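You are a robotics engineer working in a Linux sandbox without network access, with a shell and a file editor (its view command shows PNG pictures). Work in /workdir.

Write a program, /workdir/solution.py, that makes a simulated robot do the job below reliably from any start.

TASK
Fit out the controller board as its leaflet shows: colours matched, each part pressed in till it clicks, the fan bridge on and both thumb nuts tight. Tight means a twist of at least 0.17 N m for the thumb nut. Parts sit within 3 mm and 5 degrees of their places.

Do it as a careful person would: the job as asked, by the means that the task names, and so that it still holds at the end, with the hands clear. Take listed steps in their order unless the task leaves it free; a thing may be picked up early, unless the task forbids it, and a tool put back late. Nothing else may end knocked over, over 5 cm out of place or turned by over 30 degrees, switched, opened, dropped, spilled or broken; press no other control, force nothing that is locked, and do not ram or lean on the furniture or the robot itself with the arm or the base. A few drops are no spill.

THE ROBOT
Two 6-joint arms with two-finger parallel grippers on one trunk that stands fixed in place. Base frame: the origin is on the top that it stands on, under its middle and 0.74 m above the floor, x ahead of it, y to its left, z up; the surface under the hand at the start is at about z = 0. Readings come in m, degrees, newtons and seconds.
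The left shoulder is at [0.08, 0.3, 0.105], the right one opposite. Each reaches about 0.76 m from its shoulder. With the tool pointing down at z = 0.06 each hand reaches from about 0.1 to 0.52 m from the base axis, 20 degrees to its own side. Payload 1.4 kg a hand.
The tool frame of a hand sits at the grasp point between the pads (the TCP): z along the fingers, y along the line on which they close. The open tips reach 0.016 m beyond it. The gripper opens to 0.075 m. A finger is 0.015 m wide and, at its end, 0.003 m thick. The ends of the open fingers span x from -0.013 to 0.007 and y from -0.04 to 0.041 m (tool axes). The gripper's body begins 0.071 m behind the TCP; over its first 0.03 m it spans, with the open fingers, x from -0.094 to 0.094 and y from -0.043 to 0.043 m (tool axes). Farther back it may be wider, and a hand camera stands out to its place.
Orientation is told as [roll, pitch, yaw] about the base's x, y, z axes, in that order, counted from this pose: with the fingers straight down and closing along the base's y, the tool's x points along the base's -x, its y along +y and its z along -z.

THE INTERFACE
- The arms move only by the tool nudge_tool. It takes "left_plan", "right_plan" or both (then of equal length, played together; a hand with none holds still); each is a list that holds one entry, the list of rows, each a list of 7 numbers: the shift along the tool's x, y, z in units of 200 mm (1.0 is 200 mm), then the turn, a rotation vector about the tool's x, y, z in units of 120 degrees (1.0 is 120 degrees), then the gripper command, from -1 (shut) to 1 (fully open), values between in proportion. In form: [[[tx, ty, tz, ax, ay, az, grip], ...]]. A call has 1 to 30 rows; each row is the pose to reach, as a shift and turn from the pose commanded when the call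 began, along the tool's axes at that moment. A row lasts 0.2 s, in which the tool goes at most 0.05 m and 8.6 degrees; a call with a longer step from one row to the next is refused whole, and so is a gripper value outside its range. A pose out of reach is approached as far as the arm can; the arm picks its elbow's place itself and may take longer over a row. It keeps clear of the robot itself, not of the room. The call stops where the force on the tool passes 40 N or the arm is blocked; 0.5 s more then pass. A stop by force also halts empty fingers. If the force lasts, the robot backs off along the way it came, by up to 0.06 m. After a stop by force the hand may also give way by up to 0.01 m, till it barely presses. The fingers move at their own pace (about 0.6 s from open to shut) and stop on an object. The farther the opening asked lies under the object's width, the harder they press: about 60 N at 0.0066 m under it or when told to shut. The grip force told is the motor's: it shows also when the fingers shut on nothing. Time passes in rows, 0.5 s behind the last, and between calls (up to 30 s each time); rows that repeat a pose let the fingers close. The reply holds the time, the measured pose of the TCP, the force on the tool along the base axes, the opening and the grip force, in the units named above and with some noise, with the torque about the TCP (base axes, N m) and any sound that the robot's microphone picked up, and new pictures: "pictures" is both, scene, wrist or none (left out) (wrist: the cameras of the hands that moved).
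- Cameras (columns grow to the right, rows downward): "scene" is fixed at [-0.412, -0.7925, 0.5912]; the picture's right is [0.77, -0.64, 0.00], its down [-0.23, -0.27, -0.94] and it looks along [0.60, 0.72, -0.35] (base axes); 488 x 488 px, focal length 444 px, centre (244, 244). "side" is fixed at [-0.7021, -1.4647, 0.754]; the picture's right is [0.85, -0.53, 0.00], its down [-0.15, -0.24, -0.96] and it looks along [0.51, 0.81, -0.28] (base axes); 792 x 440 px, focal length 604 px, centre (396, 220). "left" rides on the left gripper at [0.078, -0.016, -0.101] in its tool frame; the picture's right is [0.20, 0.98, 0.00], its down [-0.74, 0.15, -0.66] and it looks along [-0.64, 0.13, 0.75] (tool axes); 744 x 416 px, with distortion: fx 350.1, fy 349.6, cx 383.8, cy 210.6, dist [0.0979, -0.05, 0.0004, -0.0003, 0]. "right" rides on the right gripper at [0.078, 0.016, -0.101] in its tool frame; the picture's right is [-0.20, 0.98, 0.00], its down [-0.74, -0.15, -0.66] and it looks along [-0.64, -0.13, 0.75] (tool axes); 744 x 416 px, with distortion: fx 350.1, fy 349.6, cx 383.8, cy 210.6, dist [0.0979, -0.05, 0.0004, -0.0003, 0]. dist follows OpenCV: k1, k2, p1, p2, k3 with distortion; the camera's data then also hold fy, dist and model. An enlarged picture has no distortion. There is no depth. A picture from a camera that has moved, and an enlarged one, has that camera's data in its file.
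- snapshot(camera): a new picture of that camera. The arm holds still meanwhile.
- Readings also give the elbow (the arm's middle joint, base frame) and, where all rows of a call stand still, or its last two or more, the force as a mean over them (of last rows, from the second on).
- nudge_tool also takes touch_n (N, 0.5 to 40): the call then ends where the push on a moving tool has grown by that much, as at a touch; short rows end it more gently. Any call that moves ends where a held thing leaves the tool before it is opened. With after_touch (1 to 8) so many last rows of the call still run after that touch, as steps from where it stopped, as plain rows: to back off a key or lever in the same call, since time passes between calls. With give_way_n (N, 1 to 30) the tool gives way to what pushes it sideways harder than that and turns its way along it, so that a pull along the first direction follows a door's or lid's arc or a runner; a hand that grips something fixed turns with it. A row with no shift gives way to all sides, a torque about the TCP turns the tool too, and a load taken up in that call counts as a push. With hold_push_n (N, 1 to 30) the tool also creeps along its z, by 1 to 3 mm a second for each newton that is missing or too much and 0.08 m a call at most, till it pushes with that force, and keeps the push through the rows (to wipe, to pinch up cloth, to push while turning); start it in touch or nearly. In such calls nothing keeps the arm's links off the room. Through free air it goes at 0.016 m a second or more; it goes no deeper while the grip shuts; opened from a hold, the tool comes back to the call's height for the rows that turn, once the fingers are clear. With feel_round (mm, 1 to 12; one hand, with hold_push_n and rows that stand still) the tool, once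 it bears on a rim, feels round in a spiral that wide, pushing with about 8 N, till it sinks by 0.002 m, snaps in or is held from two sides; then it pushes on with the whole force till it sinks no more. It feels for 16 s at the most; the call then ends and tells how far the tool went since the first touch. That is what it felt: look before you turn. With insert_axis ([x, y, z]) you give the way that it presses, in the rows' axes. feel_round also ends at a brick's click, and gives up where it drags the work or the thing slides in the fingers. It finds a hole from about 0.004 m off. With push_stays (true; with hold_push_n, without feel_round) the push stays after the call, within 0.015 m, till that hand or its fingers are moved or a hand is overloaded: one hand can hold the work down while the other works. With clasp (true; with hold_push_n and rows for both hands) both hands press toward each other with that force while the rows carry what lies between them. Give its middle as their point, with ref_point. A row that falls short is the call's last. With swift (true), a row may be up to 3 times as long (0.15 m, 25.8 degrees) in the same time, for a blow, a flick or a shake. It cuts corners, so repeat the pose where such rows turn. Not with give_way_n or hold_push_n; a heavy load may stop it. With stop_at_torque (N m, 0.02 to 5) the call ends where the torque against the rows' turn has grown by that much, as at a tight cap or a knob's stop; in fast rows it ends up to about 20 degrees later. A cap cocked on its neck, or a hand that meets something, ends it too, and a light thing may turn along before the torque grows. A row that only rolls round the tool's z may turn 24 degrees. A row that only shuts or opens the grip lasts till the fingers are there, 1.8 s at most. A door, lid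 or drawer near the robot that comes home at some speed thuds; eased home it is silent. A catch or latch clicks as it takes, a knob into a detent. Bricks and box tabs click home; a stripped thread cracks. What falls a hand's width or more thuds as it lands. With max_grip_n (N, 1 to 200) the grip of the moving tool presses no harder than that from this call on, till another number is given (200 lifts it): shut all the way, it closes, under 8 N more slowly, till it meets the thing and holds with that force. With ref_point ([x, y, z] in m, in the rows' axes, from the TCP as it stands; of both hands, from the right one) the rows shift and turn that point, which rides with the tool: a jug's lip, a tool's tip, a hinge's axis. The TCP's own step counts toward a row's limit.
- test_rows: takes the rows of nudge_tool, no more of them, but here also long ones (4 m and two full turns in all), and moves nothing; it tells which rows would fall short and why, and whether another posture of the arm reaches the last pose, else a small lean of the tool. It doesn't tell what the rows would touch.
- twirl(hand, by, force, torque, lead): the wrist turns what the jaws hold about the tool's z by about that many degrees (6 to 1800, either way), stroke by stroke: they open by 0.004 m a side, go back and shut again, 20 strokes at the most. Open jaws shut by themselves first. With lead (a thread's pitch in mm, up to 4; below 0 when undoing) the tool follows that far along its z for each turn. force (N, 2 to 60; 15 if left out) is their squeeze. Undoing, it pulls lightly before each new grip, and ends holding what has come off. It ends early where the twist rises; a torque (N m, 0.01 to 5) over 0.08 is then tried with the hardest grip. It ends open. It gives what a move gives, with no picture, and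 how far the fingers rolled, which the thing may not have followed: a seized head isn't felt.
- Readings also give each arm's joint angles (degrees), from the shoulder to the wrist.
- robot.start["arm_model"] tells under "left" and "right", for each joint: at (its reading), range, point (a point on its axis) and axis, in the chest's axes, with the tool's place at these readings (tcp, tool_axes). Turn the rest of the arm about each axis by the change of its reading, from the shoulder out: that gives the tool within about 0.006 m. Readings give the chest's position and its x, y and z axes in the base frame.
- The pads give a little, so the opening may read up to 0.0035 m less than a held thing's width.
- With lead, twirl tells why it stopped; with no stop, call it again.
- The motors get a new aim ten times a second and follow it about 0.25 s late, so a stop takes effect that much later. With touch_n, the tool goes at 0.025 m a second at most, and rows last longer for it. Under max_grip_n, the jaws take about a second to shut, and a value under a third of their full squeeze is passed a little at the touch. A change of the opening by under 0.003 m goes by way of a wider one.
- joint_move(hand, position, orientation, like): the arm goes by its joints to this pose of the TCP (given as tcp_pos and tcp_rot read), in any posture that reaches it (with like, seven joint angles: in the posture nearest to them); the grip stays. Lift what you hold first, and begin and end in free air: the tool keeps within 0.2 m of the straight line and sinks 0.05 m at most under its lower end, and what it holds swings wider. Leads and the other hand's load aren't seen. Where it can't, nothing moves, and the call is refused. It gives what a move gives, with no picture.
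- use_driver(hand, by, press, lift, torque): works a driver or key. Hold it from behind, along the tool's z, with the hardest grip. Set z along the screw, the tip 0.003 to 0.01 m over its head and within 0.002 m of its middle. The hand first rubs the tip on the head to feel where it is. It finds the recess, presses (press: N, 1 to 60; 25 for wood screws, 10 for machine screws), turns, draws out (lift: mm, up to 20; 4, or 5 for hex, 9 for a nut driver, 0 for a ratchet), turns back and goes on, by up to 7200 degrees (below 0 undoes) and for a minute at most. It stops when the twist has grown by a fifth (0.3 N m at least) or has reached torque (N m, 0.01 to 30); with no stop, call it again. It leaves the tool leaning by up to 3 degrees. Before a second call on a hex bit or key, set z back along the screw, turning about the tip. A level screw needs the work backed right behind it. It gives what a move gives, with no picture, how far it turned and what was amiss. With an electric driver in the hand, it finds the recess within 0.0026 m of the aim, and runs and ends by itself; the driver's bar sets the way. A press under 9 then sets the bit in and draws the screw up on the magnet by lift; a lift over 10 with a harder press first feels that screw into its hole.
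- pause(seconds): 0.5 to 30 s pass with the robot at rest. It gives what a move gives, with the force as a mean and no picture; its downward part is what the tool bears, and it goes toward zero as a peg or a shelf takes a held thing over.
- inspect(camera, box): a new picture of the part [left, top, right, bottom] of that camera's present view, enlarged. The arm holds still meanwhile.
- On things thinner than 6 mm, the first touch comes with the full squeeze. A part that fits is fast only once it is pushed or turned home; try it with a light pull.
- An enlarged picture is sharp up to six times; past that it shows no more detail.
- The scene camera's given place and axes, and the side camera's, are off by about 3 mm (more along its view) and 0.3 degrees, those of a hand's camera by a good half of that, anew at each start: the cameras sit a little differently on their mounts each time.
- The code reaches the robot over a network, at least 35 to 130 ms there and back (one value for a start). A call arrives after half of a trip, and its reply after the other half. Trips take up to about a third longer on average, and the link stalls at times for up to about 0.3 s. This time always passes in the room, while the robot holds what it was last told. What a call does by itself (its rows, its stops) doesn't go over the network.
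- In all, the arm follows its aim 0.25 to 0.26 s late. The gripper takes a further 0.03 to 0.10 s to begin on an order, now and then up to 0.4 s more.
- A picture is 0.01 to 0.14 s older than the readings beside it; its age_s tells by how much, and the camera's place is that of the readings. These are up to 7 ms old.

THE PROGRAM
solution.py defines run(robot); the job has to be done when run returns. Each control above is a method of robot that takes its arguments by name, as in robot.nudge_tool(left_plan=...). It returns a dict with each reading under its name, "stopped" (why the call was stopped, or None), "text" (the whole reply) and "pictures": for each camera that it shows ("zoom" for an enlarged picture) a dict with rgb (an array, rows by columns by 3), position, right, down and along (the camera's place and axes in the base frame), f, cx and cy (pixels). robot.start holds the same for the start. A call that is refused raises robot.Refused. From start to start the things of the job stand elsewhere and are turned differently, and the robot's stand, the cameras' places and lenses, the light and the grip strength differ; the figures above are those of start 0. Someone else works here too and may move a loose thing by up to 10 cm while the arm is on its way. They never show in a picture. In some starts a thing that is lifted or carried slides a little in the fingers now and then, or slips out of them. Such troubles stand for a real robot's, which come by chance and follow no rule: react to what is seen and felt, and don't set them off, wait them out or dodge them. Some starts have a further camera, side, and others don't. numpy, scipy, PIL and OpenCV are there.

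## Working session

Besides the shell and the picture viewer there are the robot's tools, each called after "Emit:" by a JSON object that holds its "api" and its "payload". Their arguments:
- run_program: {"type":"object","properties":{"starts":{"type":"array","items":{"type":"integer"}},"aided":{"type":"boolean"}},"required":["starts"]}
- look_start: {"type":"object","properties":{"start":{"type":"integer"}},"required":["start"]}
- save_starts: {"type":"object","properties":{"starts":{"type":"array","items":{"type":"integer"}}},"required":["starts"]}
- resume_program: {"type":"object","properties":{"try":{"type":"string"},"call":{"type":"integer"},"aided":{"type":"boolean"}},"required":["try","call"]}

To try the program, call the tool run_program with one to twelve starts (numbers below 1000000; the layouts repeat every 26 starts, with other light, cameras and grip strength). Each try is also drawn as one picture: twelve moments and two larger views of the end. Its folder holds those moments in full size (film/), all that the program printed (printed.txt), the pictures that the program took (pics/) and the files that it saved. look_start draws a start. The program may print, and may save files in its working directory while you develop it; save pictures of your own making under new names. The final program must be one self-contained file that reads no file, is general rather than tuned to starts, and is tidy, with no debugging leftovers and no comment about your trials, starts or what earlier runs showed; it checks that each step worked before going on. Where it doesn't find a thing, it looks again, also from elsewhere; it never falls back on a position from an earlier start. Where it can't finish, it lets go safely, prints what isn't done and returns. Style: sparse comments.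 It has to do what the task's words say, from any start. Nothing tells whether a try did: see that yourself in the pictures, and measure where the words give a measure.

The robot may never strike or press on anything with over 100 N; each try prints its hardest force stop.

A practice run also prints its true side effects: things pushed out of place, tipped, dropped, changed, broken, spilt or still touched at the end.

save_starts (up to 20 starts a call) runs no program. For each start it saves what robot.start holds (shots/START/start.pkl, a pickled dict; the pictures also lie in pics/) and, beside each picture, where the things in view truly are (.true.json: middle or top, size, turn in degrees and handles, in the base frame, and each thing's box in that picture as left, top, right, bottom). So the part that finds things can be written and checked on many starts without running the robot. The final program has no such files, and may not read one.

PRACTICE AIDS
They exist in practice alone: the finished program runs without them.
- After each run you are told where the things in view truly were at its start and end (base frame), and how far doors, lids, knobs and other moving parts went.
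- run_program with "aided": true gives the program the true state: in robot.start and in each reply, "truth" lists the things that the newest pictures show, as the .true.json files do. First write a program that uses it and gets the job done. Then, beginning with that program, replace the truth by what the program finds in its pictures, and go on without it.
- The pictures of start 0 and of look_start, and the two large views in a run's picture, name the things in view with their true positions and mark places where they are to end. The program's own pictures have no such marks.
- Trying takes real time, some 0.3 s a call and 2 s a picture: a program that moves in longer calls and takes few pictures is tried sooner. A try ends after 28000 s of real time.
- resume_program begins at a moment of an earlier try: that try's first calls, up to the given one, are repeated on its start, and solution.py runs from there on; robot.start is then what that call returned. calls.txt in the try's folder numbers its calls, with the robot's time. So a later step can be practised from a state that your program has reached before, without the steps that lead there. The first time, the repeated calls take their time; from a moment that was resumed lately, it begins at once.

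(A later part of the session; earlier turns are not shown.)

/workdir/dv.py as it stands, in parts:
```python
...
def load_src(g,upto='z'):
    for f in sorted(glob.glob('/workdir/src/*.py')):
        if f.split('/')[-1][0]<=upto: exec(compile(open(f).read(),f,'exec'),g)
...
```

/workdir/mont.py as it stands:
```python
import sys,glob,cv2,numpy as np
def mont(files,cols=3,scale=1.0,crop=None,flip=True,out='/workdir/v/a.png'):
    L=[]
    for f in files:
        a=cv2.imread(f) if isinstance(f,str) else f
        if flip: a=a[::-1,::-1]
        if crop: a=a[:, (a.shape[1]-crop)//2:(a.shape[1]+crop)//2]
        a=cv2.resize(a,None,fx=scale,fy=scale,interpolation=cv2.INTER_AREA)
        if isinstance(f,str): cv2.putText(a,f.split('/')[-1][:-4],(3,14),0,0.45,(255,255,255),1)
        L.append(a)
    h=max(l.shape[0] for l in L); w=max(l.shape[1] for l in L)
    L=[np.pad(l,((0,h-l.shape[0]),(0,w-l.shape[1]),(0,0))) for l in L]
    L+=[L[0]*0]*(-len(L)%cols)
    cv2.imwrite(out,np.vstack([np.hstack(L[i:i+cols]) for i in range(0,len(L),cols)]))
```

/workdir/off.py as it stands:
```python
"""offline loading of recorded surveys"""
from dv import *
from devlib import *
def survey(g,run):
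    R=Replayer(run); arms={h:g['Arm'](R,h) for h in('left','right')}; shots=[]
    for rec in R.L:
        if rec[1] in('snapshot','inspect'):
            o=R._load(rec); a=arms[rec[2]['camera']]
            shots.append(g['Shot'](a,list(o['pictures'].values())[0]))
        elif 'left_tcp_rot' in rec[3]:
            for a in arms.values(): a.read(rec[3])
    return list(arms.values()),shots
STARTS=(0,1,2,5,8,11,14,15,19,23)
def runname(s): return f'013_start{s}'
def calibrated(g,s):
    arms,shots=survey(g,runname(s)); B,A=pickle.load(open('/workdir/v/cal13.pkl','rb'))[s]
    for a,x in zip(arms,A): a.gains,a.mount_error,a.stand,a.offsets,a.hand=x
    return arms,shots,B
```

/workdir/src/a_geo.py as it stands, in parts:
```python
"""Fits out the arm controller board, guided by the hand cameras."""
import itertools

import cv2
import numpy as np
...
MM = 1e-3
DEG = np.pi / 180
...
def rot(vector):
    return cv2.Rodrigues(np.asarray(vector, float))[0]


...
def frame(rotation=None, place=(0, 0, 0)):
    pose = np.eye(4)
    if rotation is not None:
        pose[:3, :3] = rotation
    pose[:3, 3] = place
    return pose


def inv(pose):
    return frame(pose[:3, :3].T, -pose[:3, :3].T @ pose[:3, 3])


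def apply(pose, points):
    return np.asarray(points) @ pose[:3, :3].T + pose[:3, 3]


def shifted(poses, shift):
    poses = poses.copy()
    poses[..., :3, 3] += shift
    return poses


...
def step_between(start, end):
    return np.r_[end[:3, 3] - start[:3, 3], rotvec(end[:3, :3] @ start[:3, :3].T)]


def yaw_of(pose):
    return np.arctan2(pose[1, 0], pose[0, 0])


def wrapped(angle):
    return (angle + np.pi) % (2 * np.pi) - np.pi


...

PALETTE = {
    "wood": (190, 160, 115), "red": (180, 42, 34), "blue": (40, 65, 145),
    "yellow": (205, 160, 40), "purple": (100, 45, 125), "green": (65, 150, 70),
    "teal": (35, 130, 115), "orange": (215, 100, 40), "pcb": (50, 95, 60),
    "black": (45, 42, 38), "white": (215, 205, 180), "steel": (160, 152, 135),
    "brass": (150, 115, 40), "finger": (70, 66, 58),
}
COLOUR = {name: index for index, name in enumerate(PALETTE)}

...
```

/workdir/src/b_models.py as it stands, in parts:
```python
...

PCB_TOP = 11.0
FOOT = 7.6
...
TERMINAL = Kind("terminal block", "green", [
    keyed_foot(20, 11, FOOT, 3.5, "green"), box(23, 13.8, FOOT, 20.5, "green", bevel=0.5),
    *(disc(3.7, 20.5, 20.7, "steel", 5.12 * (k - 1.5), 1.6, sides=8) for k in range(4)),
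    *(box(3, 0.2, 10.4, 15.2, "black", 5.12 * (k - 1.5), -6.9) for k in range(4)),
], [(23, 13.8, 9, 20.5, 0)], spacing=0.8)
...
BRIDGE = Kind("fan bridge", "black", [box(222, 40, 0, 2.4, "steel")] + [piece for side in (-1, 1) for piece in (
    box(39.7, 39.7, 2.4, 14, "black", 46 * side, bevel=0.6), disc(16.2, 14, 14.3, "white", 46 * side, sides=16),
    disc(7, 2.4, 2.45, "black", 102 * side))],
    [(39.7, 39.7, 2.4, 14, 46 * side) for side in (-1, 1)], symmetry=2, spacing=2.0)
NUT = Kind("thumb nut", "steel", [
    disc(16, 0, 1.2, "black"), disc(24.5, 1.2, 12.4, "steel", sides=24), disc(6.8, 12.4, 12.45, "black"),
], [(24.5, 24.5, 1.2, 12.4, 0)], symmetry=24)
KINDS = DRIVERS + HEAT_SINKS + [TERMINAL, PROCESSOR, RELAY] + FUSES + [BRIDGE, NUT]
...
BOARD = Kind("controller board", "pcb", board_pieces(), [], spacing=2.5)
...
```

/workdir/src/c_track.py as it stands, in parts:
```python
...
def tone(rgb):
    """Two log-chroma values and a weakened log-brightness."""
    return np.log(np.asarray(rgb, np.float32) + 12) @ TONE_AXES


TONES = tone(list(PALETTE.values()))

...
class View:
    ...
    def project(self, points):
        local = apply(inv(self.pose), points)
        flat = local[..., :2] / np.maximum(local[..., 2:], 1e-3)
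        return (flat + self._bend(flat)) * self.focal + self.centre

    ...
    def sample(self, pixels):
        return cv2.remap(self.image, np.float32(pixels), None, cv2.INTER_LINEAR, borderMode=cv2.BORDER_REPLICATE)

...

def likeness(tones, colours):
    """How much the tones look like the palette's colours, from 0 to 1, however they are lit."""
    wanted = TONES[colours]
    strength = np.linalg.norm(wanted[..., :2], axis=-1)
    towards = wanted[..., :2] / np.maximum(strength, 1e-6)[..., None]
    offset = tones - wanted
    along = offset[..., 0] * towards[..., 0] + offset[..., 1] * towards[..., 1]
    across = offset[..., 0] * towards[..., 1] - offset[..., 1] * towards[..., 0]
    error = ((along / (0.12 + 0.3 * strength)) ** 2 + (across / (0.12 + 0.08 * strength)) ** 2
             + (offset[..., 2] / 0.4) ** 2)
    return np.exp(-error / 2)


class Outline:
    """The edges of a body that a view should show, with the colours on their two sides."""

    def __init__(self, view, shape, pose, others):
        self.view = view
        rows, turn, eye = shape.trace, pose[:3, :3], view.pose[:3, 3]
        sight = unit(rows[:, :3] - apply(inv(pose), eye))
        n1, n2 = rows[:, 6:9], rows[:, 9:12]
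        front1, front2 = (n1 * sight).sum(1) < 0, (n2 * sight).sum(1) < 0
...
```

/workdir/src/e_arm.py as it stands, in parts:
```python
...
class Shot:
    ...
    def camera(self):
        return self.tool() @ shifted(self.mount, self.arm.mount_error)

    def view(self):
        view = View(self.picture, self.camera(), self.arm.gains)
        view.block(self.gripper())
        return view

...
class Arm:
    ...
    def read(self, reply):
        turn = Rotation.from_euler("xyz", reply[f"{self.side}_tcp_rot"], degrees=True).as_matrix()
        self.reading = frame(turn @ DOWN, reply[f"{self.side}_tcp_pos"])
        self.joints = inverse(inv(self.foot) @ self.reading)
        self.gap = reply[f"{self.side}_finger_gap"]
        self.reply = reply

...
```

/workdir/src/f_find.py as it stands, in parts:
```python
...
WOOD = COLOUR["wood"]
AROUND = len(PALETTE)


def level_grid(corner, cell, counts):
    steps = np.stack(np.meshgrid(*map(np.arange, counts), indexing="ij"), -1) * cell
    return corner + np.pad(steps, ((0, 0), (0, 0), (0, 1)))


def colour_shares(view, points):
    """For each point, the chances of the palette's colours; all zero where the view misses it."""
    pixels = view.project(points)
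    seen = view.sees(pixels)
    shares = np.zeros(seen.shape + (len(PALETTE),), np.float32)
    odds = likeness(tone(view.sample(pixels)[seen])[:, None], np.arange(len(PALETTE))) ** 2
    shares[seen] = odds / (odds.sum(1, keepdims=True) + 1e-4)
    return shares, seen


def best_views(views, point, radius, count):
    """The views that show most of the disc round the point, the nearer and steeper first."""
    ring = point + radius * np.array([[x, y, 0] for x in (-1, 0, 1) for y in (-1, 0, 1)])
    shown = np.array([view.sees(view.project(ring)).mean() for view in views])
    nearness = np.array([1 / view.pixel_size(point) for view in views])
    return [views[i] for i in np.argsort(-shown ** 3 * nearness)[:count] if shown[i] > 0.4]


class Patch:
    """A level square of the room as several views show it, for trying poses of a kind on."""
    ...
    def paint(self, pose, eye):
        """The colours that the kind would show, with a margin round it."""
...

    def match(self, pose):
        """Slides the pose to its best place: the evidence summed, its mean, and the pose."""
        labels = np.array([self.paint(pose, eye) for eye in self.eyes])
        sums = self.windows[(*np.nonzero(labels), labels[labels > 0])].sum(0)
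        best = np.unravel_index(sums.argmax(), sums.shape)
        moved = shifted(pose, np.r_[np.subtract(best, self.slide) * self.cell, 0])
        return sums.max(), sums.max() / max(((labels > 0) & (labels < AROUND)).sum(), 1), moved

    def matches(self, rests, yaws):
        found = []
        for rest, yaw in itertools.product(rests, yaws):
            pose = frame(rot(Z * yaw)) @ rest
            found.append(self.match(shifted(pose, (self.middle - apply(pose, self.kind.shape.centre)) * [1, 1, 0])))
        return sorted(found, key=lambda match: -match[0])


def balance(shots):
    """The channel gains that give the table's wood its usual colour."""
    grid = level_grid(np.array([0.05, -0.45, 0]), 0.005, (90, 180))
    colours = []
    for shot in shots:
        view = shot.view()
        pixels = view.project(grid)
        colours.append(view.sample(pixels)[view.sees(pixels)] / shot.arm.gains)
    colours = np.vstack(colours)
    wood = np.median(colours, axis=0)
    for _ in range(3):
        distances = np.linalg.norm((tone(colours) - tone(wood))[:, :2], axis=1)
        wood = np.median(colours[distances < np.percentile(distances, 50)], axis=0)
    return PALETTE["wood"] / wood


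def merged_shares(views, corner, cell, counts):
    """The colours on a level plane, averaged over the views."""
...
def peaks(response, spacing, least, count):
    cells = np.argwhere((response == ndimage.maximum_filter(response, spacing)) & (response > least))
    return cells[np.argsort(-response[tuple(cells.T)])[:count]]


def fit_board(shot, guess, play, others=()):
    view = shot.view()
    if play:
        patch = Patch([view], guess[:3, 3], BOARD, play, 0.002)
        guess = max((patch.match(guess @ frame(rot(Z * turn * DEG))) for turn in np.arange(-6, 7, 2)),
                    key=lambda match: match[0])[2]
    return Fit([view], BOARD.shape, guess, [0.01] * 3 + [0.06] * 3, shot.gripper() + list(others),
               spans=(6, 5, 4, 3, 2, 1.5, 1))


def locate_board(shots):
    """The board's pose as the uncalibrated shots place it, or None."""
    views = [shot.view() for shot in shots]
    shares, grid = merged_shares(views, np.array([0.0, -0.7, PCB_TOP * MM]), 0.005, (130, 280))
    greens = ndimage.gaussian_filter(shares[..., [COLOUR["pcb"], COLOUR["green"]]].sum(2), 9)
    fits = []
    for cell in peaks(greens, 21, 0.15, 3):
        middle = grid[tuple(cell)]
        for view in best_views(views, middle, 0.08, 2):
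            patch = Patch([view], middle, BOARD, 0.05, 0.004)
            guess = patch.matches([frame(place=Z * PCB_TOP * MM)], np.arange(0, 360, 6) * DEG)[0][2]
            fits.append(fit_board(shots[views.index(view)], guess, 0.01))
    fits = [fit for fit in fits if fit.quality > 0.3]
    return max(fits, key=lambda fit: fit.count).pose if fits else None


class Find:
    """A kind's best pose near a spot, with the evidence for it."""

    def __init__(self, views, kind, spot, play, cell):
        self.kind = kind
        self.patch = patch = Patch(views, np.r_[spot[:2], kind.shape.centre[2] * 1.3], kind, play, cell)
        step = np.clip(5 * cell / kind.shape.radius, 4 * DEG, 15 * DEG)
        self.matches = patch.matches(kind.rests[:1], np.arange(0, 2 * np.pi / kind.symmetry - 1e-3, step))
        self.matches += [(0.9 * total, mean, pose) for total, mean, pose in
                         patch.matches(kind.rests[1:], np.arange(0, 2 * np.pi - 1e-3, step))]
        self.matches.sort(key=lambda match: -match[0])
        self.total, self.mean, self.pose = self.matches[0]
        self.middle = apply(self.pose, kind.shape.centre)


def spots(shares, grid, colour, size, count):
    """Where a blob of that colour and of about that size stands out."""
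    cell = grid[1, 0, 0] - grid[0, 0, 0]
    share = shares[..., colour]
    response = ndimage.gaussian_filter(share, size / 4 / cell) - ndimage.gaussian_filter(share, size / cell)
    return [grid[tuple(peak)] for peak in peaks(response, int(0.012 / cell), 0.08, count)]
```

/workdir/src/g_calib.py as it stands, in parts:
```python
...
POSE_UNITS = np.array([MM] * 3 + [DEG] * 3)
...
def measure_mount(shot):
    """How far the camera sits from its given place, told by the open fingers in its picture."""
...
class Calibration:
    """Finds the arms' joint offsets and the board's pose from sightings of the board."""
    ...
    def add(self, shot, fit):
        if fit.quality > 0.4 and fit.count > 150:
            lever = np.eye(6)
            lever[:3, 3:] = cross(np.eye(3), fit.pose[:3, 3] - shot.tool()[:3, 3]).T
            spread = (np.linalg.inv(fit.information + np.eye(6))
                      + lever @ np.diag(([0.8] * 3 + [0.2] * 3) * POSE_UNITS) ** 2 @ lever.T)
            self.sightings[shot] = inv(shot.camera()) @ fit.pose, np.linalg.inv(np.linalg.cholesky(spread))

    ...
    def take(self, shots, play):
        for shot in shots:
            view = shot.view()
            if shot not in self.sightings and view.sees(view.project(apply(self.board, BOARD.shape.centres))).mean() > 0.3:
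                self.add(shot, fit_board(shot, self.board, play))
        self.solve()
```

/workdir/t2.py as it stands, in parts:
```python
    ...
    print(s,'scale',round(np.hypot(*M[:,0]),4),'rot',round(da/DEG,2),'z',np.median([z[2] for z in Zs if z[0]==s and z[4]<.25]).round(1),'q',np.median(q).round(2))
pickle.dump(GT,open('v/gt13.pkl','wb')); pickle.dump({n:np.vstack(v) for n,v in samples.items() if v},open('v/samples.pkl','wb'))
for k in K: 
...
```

```bash
cd /workdir && sed -i 's/^PCB_TOP = 11.0/PCB_TOP = 12.0/' src/b_models.py && cat > t3.py <<'EOF'
from dv import *
load_src(globals(),'c')
S=pickle.load(open('v/samples.pkl','rb'))
im=np.full((900,1700,3),255,np.uint8); rng=np.random.default_rng(0)
for n,a in S.items():
    t=tone(a[:,:3]); top=a[:,3]>.7
    print(n,len(a),'top',np.median(a[top,:3],0) if top.any() else '','side',np.median(a[~top,:3],0) if (~top).any() else '',t.mean(0),t.std(0),'pal',TONES[COLOUR[n]])
    i=rng.choice(len(a),min(len(a),2500),replace=False)
    for (x,y,z),c in zip(t[i],a[i,:3]):
        col=tuple(int(v) for v in np.array(PALETTE[n])[::-1]*(.8 if n=='white' else 1))
        cv2.circle(im,(int(450+x*330),int(450-y*330)),1,col,-1)
        if n in('wood','yellow','white','steel','black','orange'): cv2.circle(im,(int(1000+y*500),int(1750-z*500)),1,col,-1)
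for n in PALETTE:
    x,y,z=TONES[COLOUR[n]]; cv2.circle(im,(int(450+x*330),int(450-y*330)),6,(0,0,0),1); cv2.circle(im,(int(1000+y*500),int(1750-z*500)),6,(0,0,255),1)
cv2.imwrite('v/a.png',im)
EOF
python t3.py
```

```text
wood 1771274 top  side [163.92 136.76  97.35] [0.07 0.27 2.88] [0.14 0.14 0.24] pal [0.11 0.31 3.06]
red 33662 top [146.67  53.45  41.93] side [105.47  40.02  28.7 ] [0.58 0.5  2.58] [0.17 0.11 0.23] pal [0.9  0.65 2.62]
blue 29172 top [ 57.61  70.96 111.44] side [46.14 49.42 71.75] [-0.08 -0.32  2.63] [0.08 0.18 0.2 ] pal [-0.28 -0.74  2.67]
yellow 28342 top [177.79 137.23  49.92] side [135.86 100.7   34.72] [0.18 0.83 2.78] [0.03 0.21 0.2 ] pal [0.16 1.07 2.9 ]
purple 21904 top [85.17 52.93 89.3 ] side [63.76 38.96 60.18] [ 0.28 -0.16  2.6 ] [0.07 0.12 0.19] pal [ 0.48 -0.44  2.74]
green 34701 top [ 83.32 148.95  76.85] side [51.16 82.63 39.13] [-0.31  0.29  2.72] [0.12 0.05 0.19] pal [-0.53  0.25  2.77]
teal 18136 top [ 55.55 116.98 101.64] side [56.74 97.43 82.41] [-0.4  -0.12  2.75] [0.13 0.1  0.09] pal [-0.78 -0.36  2.73]
orange 28742 top [200.11  96.88  45.45] side [156.55  76.99  36.62] [0.47 0.78 2.78] [0.06 0.11 0.12] pal [0.5  0.91 2.82]
black 88258 top [57.68 52.38 44.88] side [46.81 41.45 33.65] [0.06 0.13 2.49] [0.03 0.06 0.14] pal [0.04 0.08 2.39]
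white 12601 top [203.17 190.61 171.57] side [204.21 166.84 146.87] [0.05 0.11 3.16] [0.03 0.06 0.1 ] pal [0.03 0.12 3.21]
steel 156770 top [161.02 147.6  125.53] side [128.02 120.07 102.3 ] [0.05 0.15 3.02] [0.03 0.04 0.11] pal [0.03 0.11 3.05]
```

View /workdir/v/a.png

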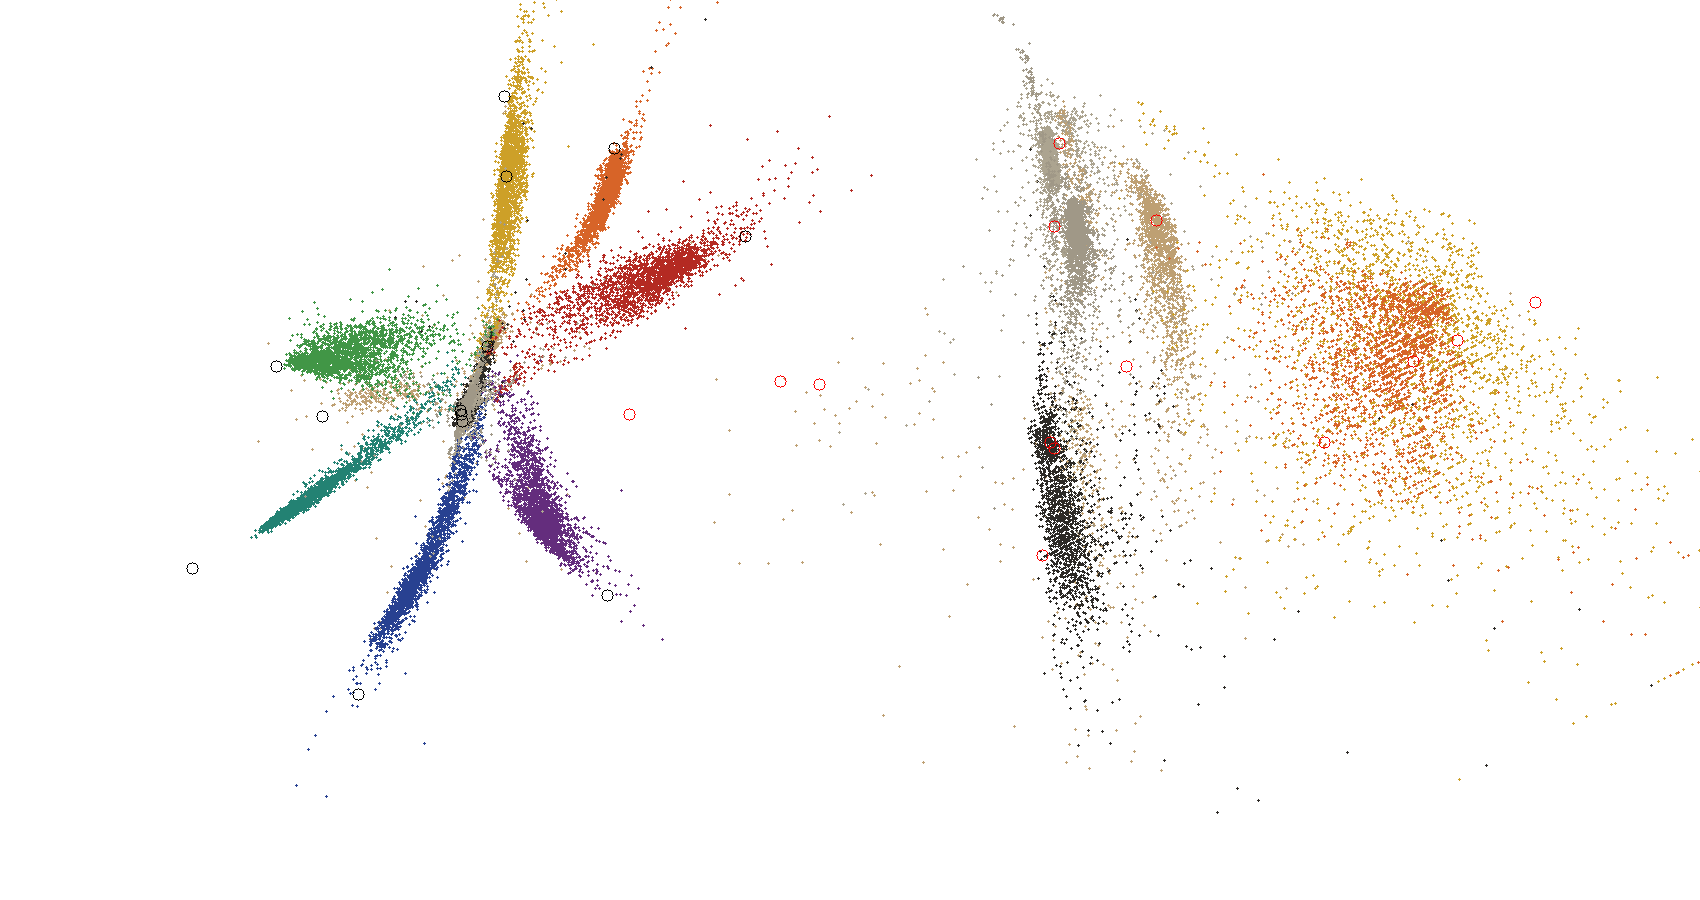

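```bash
cd /workdir && python - <<'EOF'
import re
s=open('src/a_geo.py').read()
a=s.index('PALETTE = {'); b=s.index('COLOUR = {')
s=s[:a]+'''# Mean tone, then its spread: along the streak that gloss and blur draw (x, y), across it, and in brightness.
PALETTE = {
    "wood": (0.115, 0.33, 2.95, 0.01, 0.045, 0.025, 0.25), "red": (0.63, 0.53, 2.55, 0.17, 0.09, 0.06, 0.28),
    "blue": (-0.11, -0.37, 2.58, 0.08, 0.18, 0.05, 0.28), "yellow": (0.18, 0.9, 2.78, 0.02, 0.2, 0.045, 0.28),
    "purple": (0.29, -0.2, 2.56, 0.055, -0.13, 0.055, 0.28), "green": (-0.35, 0.3, 2.72, 0.12, 0.015, 0.055, 0.28),
    "teal": (-0.43, -0.13, 2.7, 0.15, 0.1, 0.055, 0.28), "orange": (0.48, 0.82, 2.78, 0.05, 0.13, 0.045, 0.25),
    "pcb": (-0.26, 0.15, 2.52, 0.09, 0.025, 0.05, 0.22), "black": (0.055, 0.12, 2.35, 0.015, 0.07, 0.04, 0.22),
    "white": (0.04, 0.12, 3.14, 0.01, 0.055, 0.035, 0.16), "steel": (0.05, 0.15, 2.95, 0.012, 0.055, 0.03, 0.2),
    "brass": (0.18, 0.75, 2.7, 0.02, 0.17, 0.06, 0.28), "finger": (0.04, 0.1, 2.55, 0.012, 0.055, 0.03, 0.2),
}
'''+s[b:]
open('src/a_geo.py','w').write(s)
s=open('src/c_track.py').read()
s=s.replace('TONES = tone(list(PALETTE.values()))','''TONES, STREAKS, SPREADS = np.split(np.float32(list(PALETTE.values())), [3, 5], axis=1)
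STREAK_LENGTHS = np.linalg.norm(STREAKS, axis=1)
WOOD_RGB = np.array([190, 160, 115])''')
a=s.index('def likeness'); b=s.index('class Outline')
s=s[:a]+'''def strangeness(tones, colours):
    """The squared distance of the tones from the palette's colours, in units of their spread."""
    x, y, light = np.moveaxis(tones, -1, 0) - np.moveaxis(TONES[colours], -1, 0)
    cosine, sine = np.moveaxis(STREAKS[colours], -1, 0) / STREAK_LENGTHS[colours]
    return (((x * cosine + y * sine) / STREAK_LENGTHS[colours]) ** 2
            + ((x * sine - y * cosine) / SPREADS[colours, 0]) ** 2 + (light / SPREADS[colours, 1]) ** 2)


def likeness(tones, colours):
    return (1 + strangeness(tones, colours) / 20) ** -2


'''+s[b:]
s=s.replace("x, y, light = np.moveaxis(tones, -1, 0) - np.moveaxis(TONES[colours], -1, 0)","x, y, light = np.moveaxis(tones - TONES[colours], -1, 0)")
open('src/c_track.py','w').write(s)
s=open('src/f_find.py').read()
s=s.replace('''    odds = likeness(tone(view.sample(pixels)[seen])[:, None], np.arange(len(PALETTE))) ** 2
    shares[seen] = odds / (odds.sum(1, keepdims=True) + 1e-4)''','''    odds = (1 + strangeness(tone(view.sample(pixels)[seen])[:, None], np.arange(len(PALETTE))) / 8) ** -5
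    odds /= STREAK_LENGTHS * SPREADS[:, 0]
    shares[seen] = odds / (odds.max(1, keepdims=True) + 0.01)''').replace('PALETTE["wood"] / wood','WOOD_RGB / wood')
s=s.replace('"""For each point, the chances of the palette\'s colours; all zero where the view misses it."""','"""For each point, how well each colour suits it beside the best one; zero where the view misses it."""')
open('src/f_find.py','w').write(s)
s=open('src/g_calib.py').read()
s=s.replace("fit.quality > 0.4 and","fit.quality > 0.52 and")
open('src/g_calib.py','w').write(s)
EOF
cat > t4.py <<'EOF'
from off import *
load_src(globals(),'g')
out={}
for s in STARTS:
    arms,shots=survey(globals(),runname(s)); t=time.time()
    for a in arms: a.gains=balance([sh for sh in shots if sh.arm is a]); a.mount_error=measure_mount(a.first_shot)
    C=Calibration(arms,locate_board(shots)); C.take(shots,.04); n=len(C.sightings); C.take(shots,.02)
    e=np.array([step_between(C.board,sh.camera()@r)/POSE_UNITS for sh,(r,w) in C.sightings.items()])
    print(s,n,len(e),round(time.time()-t,1),'rms',np.sqrt((e**2).mean(0)),'sh',(C.values*C.doubt)[3:6]/[MM,DEG,DEG],[(a.mount_error/MM).round(1).tolist() for a in arms],np.array([fit_board(sh,C.board,0).quality for sh in list(C.sightings)[:3]]))
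    out[s]=(C.board,[(a.gains,a.mount_error,a.stand,a.offsets,a.hand) for a in arms])
pickle.dump(out,open('v/cal13.pkl','wb'))
EOF
python t4.py; python t2.py | tail -26 | tr '\n' ';'
```

```text
0 9 9 7.1 rms [1.19 1.45 1.69 0.25 0.22 0.19] sh [-1.5   0.07 -0.42] [[0.9, 0.7, -0.5], [1.2, -0.3, -2.8]] [0.78 0.81 0.76]
1 8 8 6.7 rms [1.13 1.21 3.76 1.01 0.75 0.43] sh [-3.23  0.1  -0.56] [[1.3, -0.8, -0.1], [2.3, 0.5, -3.4]] [0.78 0.83 0.77]
2 8 9 6.9 rms [0.88 0.33 1.91 0.93 0.5  0.35] sh [-3.74  0.23 -0.53] [[0.1, -1.4, -0.5], [-0.5, -0.9, -0.8]] [0.82 0.85 0.78]
5 9 10 8.6 rms [0.7  1.15 0.79 0.23 0.22 0.12] sh [-2.88  0.08 -0.55] [[-0.3, 0.1, -1.4], [3.7, 0.5, -2.4]] [0.83 0.82 0.82]
8 5 5 6.3 rms [0.26 0.71 0.35 0.19 0.05 0.07] sh [-3.78 -0.18 -0.6 ] [[0.5, -0.1, -1.4], [0.2, -0.1, -0.4]] [0.8  0.83 0.82]
11 9 10 8.0 rms [0.63 1.03 1.14 0.41 0.24 0.19] sh [-3.58 -0.02 -0.58] [[-0.6, 2.5, 1.4], [0.0, 0.7, 1.2]] [0.84 0.83 0.79]
14 5 5 5.4 rms [0.28 0.66 0.17 0.22 0.02 0.11] sh [-4.07  0.09 -0.2 ] [[-2.2, -1.1, 2.1], [0.2, -1.5, -0.5]] [0.86 0.86 0.85]
15 9 10 6.9 rms [0.57 0.98 0.86 0.26 0.17 0.11] sh [-3.6   0.13 -0.5 ] [[1.9, 0.1, -0.9], [1.3, 0.2, -0.2]] [0.84 0.84 0.82]
19 8 9 7.0 rms [0.36 0.33 1.05 0.29 0.46 0.11] sh [-1.94 -0.04 -0.3 ] [[-0.3, -0.7, -0.6], [0.4, 0.4, -0.8]] [0.87 0.87 0.83]
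23 10 10 6.9 rms [0.88 0.9  0.91 0.46 0.38 0.11] sh [-3.98  0.04 -0.83] [[-0.3, -3.0, -1.9], [2.8, -0.4, -1.1]] [0.87 0.89 0.82]
0 scale 1.0003 rot -2.03 z 0.4 q 0.61;1 scale 0.9985 rot 0.47 z -0.0 q 0.72;2 scale 0.9999 rot -0.46 z -0.1 q 0.66;5 scale 1.0001 rot -0.37 z 0.3 q 0.68;8 scale 1.0 rot 2.53 z -0.0 q 0.62;11 scale 0.9971 rot -0.44 z 0.6 q 0.64;14 scale 1.0037 rot 0.11 z -0.3 q 0.68;15 scale 0.9983 rot -0.92 z 0.1 q 0.59;19 scale 0.9997 rot 0.85 z 0.1 q 0.68;23 scale 0.999 rot -1.13 z -0.2 q 0.53;red driver module [-0.48  0.71];blue driver module [0.28 0.74];yellow driver module [-0.8   0.67];purple driver module [0.03 0.76];red heat sink [-0.62  0.63];blue heat sink [-0.16  0.6 ];yellow heat sink [-0.91  0.61];purple heat sink [-0.51  0.67];terminal block [0.33 0.58];processor module [0.66 0.74];relay [-0.56  0.59];red fuse [0.58 0.6 ];blue fuse [0.61 0.73];yellow fuse [-0.09  0.47];fan bridge [0.04 0.73];
```

```bash
cd /workdir && python - <<'EOF'
s=open('src/f_find.py').read()
a=s.index('    def match(self, pose):'); b=s.index('def balance')
s=s[:a]+'''    def match(self, pose):
        """Slides the pose to where the evidence is greatest."""
        labels = np.array([self.paint(pose, eye) for eye in self.eyes])
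        painted = labels[labels > 0]
        evidence = self.windows[(*np.nonzero(labels), painted)]
        sums = evidence.sum(0)
        best = np.unravel_index(sums.argmax(), sums.shape)
        evidence = evidence[(slice(None), *best)]
        merit = sum(part.sum() / (np.count_nonzero(part) + 0.1 * len(part) + 1)
                    for part in (evidence[painted == AROUND], evidence[painted != AROUND]))
        moved = shifted(pose, np.r_[np.subtract(best, self.slide) * self.cell, 0])
        return Match(self.kind, moved, apply(moved, self.kind.shape.centre), sums.max(), merit)

    def matches(self, rests):
        """The matches of these resting poses in all turns, the best first."""
        shape, found = self.kind.shape, []
        step = np.clip(5 * self.cell / shape.radius, 2 * DEG, 15 * DEG)
        for rest in rests:
            for yaw in np.arange(0, 2 * np.pi / (self.kind.symmetry if upright(rest) else 1) - 1e-3, step):
                pose = frame(rot(Z * yaw)) @ rest
                found.append(self.match(shifted(pose, (self.middle - apply(pose, shape.centre)) * [1, 1, 0])))
        return sorted(found, key=lambda match: -match.evidence * (1 if upright(match.pose) else 0.92))


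'''+s[b:]
s=s.replace('AROUND = len(PALETTE)\n','AROUND = len(PALETTE)\nMatch = namedtuple("Match", "kind pose middle evidence merit")\n')
s=s.replace("key=lambda match: match[0])[2]","key=lambda match: match.evidence).pose")
s=s.replace("patch.matches([frame(place=Z * PCB_TOP * MM)], np.arange(0, 360, 6) * DEG)[0][2]","patch.matches([frame(place=Z * PCB_TOP * MM)])[0].pose")
s=s.replace("Patch([view], middle, BOARD, 0.05, 0.004)","Patch([view], middle, BOARD, 0.05, 0.004)")
a=s.index('class Find:')
s=s[:a]+'''def spots(shares, grid, kind):
    """Where a blob of the kind's colour and of about its size stands out."""
    cell = grid[1, 0, 0] - grid[0, 0, 0]
    share = shares[..., kind.colour]
    if kind is BRIDGE:
        share = np.maximum(share, shares[..., COLOUR["steel"]])
    inner, outer = (0.02, 0.05) if kind is BRIDGE else (0.005, 0.02)
    response = ndimage.gaussian_filter(share, inner / cell) - ndimage.gaussian_filter(share, outer / cell)
    return [grid[tuple(peak)] for peak in peaks(response, int(2.5 * inner / cell), 0.1, 24)]


def recognise(views, kind, spot, rests, play=0.007, cell=0.001):
    """The kind's matches near the spot, the best first."""
    if kind is BRIDGE:
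        play, cell = play * 10, cell * 3
    views = best_views(views, spot, kind.shape.radius * 0.7, 3)
    return Patch(views, np.r_[spot[:2], kind.shape.centre[2] * 1.3], kind, play, cell).matches(rests) if views else []
'''
open('src/f_find.py','w').write(s)
s=open('src/a_geo.py').read()
s=s.replace("import itertools\n","import itertools\nfrom collections import namedtuple\n").replace('''def wrapped(angle)''','''def upright(pose):
    return pose[2, 2] > 0.9


def wrapped(angle)''')
open('src/a_geo.py','w').write(s)
EOF
cat > t1.py <<'EOF'
from off import *
load_src(globals(),'g')
GT=pickle.load(open('v/gt13.pkl','rb')); R={k.name:[] for k in KINDS}
for s in STARTS:
    arms,shots,B=calibrated(globals(),s); t=time.time(); V=[sh.view() for sh in shots]
    shares,grid=merged_shares(V,np.array([-.03,-.72,.012]),.002,(345,720))
    loc=apply(inv(B),grid); shares[(np.abs(loc[...,:2])<[.114,.074]).all(-1)]=0
    t1=time.time()-t; F=[]
    for k in KINDS:
        for p in spots(shares,grid,k): F+=recognise(V,k,p,k.rests[:1])[:1]
    print(s,len(F),round(time.time()-t,1),end='; ')
    for k in KINDS:
        G=[P for n,P,ok in GT[s] if n==k.name]; Fk=sorted([f for f in F if f.kind is k],key=lambda f:-f.merit); U=[]
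        for f in Fk:
            if all(np.linalg.norm(f.middle-u.middle)>.012 for u in U): U.append(f)
        n=4 if k is TERMINAL else 2 if k is NUT else 1; txt=''
        for f in U[:n+1]:
            m=[P for P in G if np.linalg.norm(P[:2,3]-f.middle[:2])<.006]
            txt+=f"{f.merit:.2f}"+(f"({wrapped((yaw_of(m[0])-yaw_of(f.pose))*k.symmetry)/k.symmetry/DEG:.0f})" if m else 'x' if len(G)>=n else '?')+' '
        R[k.name].append(txt.replace('0.','.'))
print()
for k in R: print(k,'|'.join(R[k]))
EOF
python t1.py
```

```text
0 311 22.3; 1 320 20.7; 2 308 19.6; 5 294 20.8; 8 283 20.2; 11 298 23.3; 14 282 18.5; 15 293 21.8; 19 322 26.7; 23 302 28.5; 
red driver module .87(-0) .52x |.65(-7) .28x |.62(6) .20x |.87(-0) .27x |.95(-1) .23x |.74(-5) .29x |.92(4) .17x |.47(-2) .24x |.89(-4) .13x |.78(-5) .31x 
blue driver module .87(1) .38x |.79(-6) .40x |.87(-4) .38x |.98(4) .32x |.89(-6) .32x |.87(-1) .30x |.90(1) .41x |.81(5) .31x |.88(-5) .36x |.88(-1) .44x 
yellow driver module .62(6) .35x |.74(6) .35x |.53(-3) .39x |.51(9) .41x |.68(5) .29x |.68(-4) .39x |.74(-1) .27x |.56(3) .33x |.74(-4) .43x |.58(0) .32x 
purple driver module .92(3) .00x |.86(-6) .03x |.92(5) .08x |.75(-1) .06x |.87? -.02? |.89(3) .06x |.89(-4) .02x |.98(1) .01x |.93(-4) -.03x |.90(-1) .03x 
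red heat sink .89(-89) .57x |1.01(-84) .77x |1.03(-10) .52x |1.01(90) .63x |.94(3) .55x |.95? .62? |.96(72) .51x |1.02(-1) .63x |1.08(-5) .50x |.90(-19) .68x 
blue heat sink .65(-3) .52x |1.03(3) .49x |.96(-8) .51x |.94(5) .51x |.91(-87) .48x |.81(82) .57x |.99(3) .49x |.83(-13) .54x |.95? .50? |.82(-8) .52x 
yellow heat sink .72(86) .46x |.86(3) .42x |.78(-2) .34x |.81(-88) .44x |.83? .35? |.59x .43x |.67(-89) .54x |.68(-6) .40x |.75(3) .48x |.59(10) .46x 
purple heat sink .87(14) .43x |1.07(1) .35x |.93(2) .39x |1.01(3) .43x |.95(79) .31x |1.04(5) .29x |1.04(-1) .33x |.97(-87) .50x |.98? .42? |.97(-1) .41x 
terminal block .73(-4) .67(4) .64(1) .61(3) -.15x |.78(6) .75(-5) .69(3) .69(-9) -.03x |.73(-1) .71(7) .63(6) .59(-9) -.22x |.80(-3) .80(-1) .72(7) .72(-4) -.11x |.76(2) .73(8) .70(11) .70(-6) .21x |.80(-3) .68(-1) .68(6) .59(-2) -.17x |.77(6) .72(4) .67(5) -.01(2) -.05x |.77(-1) .75(-6) .69(-2) .69(-6) -.18x |.78(6) .77(2) .71(-6) .62(-3) -.22x |.74(6) .71(-4) .66(1) .57(5) -.20x 
processor module .48(-2) .28x |.56x .34x |.43x .28x |.41x .40x |.38x .29x |.36x .28x |.58(2) .25x |.36x .29x |.44(4) .40x |.35x .29x 
relay 1.03(-90) .36x |1.03(91) .37x |1.05(180) .25x |1.00(5) .12x |1.00(-86) .29x |1.04(-1) .16x |1.03(-179) .27x |.96(88) .16x |1.04(-95) .31x |1.01(91) .23x 
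red fuse .53x .50(26) |.92(3) .57x |.82(-2) .46x |.76(-4) .47x |.71(2) .49x |.87(-5) .54x |.54(-2) .47x |.77(6) .55x |.76(6) .56x |.90(-1) .45x 
blue fuse .66(-0) .45x |.77(-0) .47x |.70? .47? |.81? .55? |.75(-5) .41x |.78(7) .55x |.81? .63? |.82? .54? |.82(-5) .47x |.80? .73? 
yellow fuse .56? .47? |.49? .38? |.48? .41? |.55? .47? |.45x .38x |.59? .44? |.64? .39? |.65? .41? |.60(1) .48x |.53? .48? 
fan bridge .84(-1) .45x |.65(1) .34x |.85(-1) .57x |.89(-2) .38x |.91(-2) .45x |.84(2) .44x |.73(-1) .33x |.74(-4) .42x |.77(-3) .53x |.48(-4) .41x 
thumb nut .93? .70? .53? |.83? .67? .66? |.89? .88? .69? |.72? .58? .49? |.78? .56? .54? |.91? .78? .71? |.81? .81? .51? |.91? .71? .55? |.89? .69? .55? |.87? .60? .56? 
```

```bash
cd /workdir && cat > t5.py <<'EOF'
from off import *
from mont import mont
load_src(globals(),'g')
GT=pickle.load(open('v/gt13.pkl','rb')); K={k.name:k for k in KINDS}
RGB=np.array([(190,160,115),(180,42,34),(40,65,145),(205,160,40),(100,45,125),(65,150,70),(35,130,115),(215,100,40),(50,95,60),(20,20,20),(255,255,255),(150,150,150),(150,115,40),(70,66,58),(255,0,255)],np.uint8)
rows=[]
for s,name,i in ((1,'processor module',0),(11,'processor module',0),(2,'yellow driver module',0),(8,'yellow fuse',0),(14,'red fuse',0),(11,'yellow heat sink',0),(14,'terminal block',-1)):
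    arms,shots,B=calibrated(globals(),s); V=[sh.view() for sh in shots]; k=K[name]; G=[P for n,P,ok in GT[s] if n==name]
    if i<0: G=[min(G,key=lambda P:recognise(V,k,P[:3,3],k.rests[:1])[0].merit)]
    P=G[0]; vs=best_views(V,P[:3,3],k.shape.radius*.7,3); pa=Patch(vs,np.r_[P[:2,3],k.shape.centre[2]*1.3],k,.007,.001); m=pa.matches(k.rests[:1])[0]; print(name,P[:2,3],m.middle[:2],m.merit,len(vs))
    g=level_grid(pa.middle-np.array([pa.half,pa.half,0])*.001,.001,[2*pa.half+1]*2); r=[]
    for v in (vs*3)[:3]:
        sh,seen=colour_shares(v,g); r+=[np.clip(v.sample(v.project(g)),0,255).astype(np.uint8),RGB[sh.argmax(2)]*seen[...,None],RGB[pa.paint(P,v.pose[:3,3])]]
    rows+=[cv2.resize(x[...,::-1],(180,180),interpolation=cv2.INTER_NEAREST) for x in r]
mont(rows,9,1,flip=False)
EOF
python t5.py
```

```text
processor module [0.48 0.  ] [0.48 0.  ] 0.9166064165196969 3
processor module [0.25 0.27] [0.24 0.27] 0.7688372570744032 3
yellow driver module [ 0.19 -0.06] [ 0.19 -0.06] 0.6907720530495255 3
yellow fuse [ 0.27 -0.01] [ 0.26 -0.01] 0.24425927429360356 3
red fuse [0.11 0.06] [0.11 0.06] 0.5151692972436048 3
yellow heat sink [ 0.24 -0.  ] [0.24 0.  ] 0.38011358836070575 3
terminal block [ 0.17 -0.01] [ 0.17 -0.01] -0.025915825531641193 3
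```

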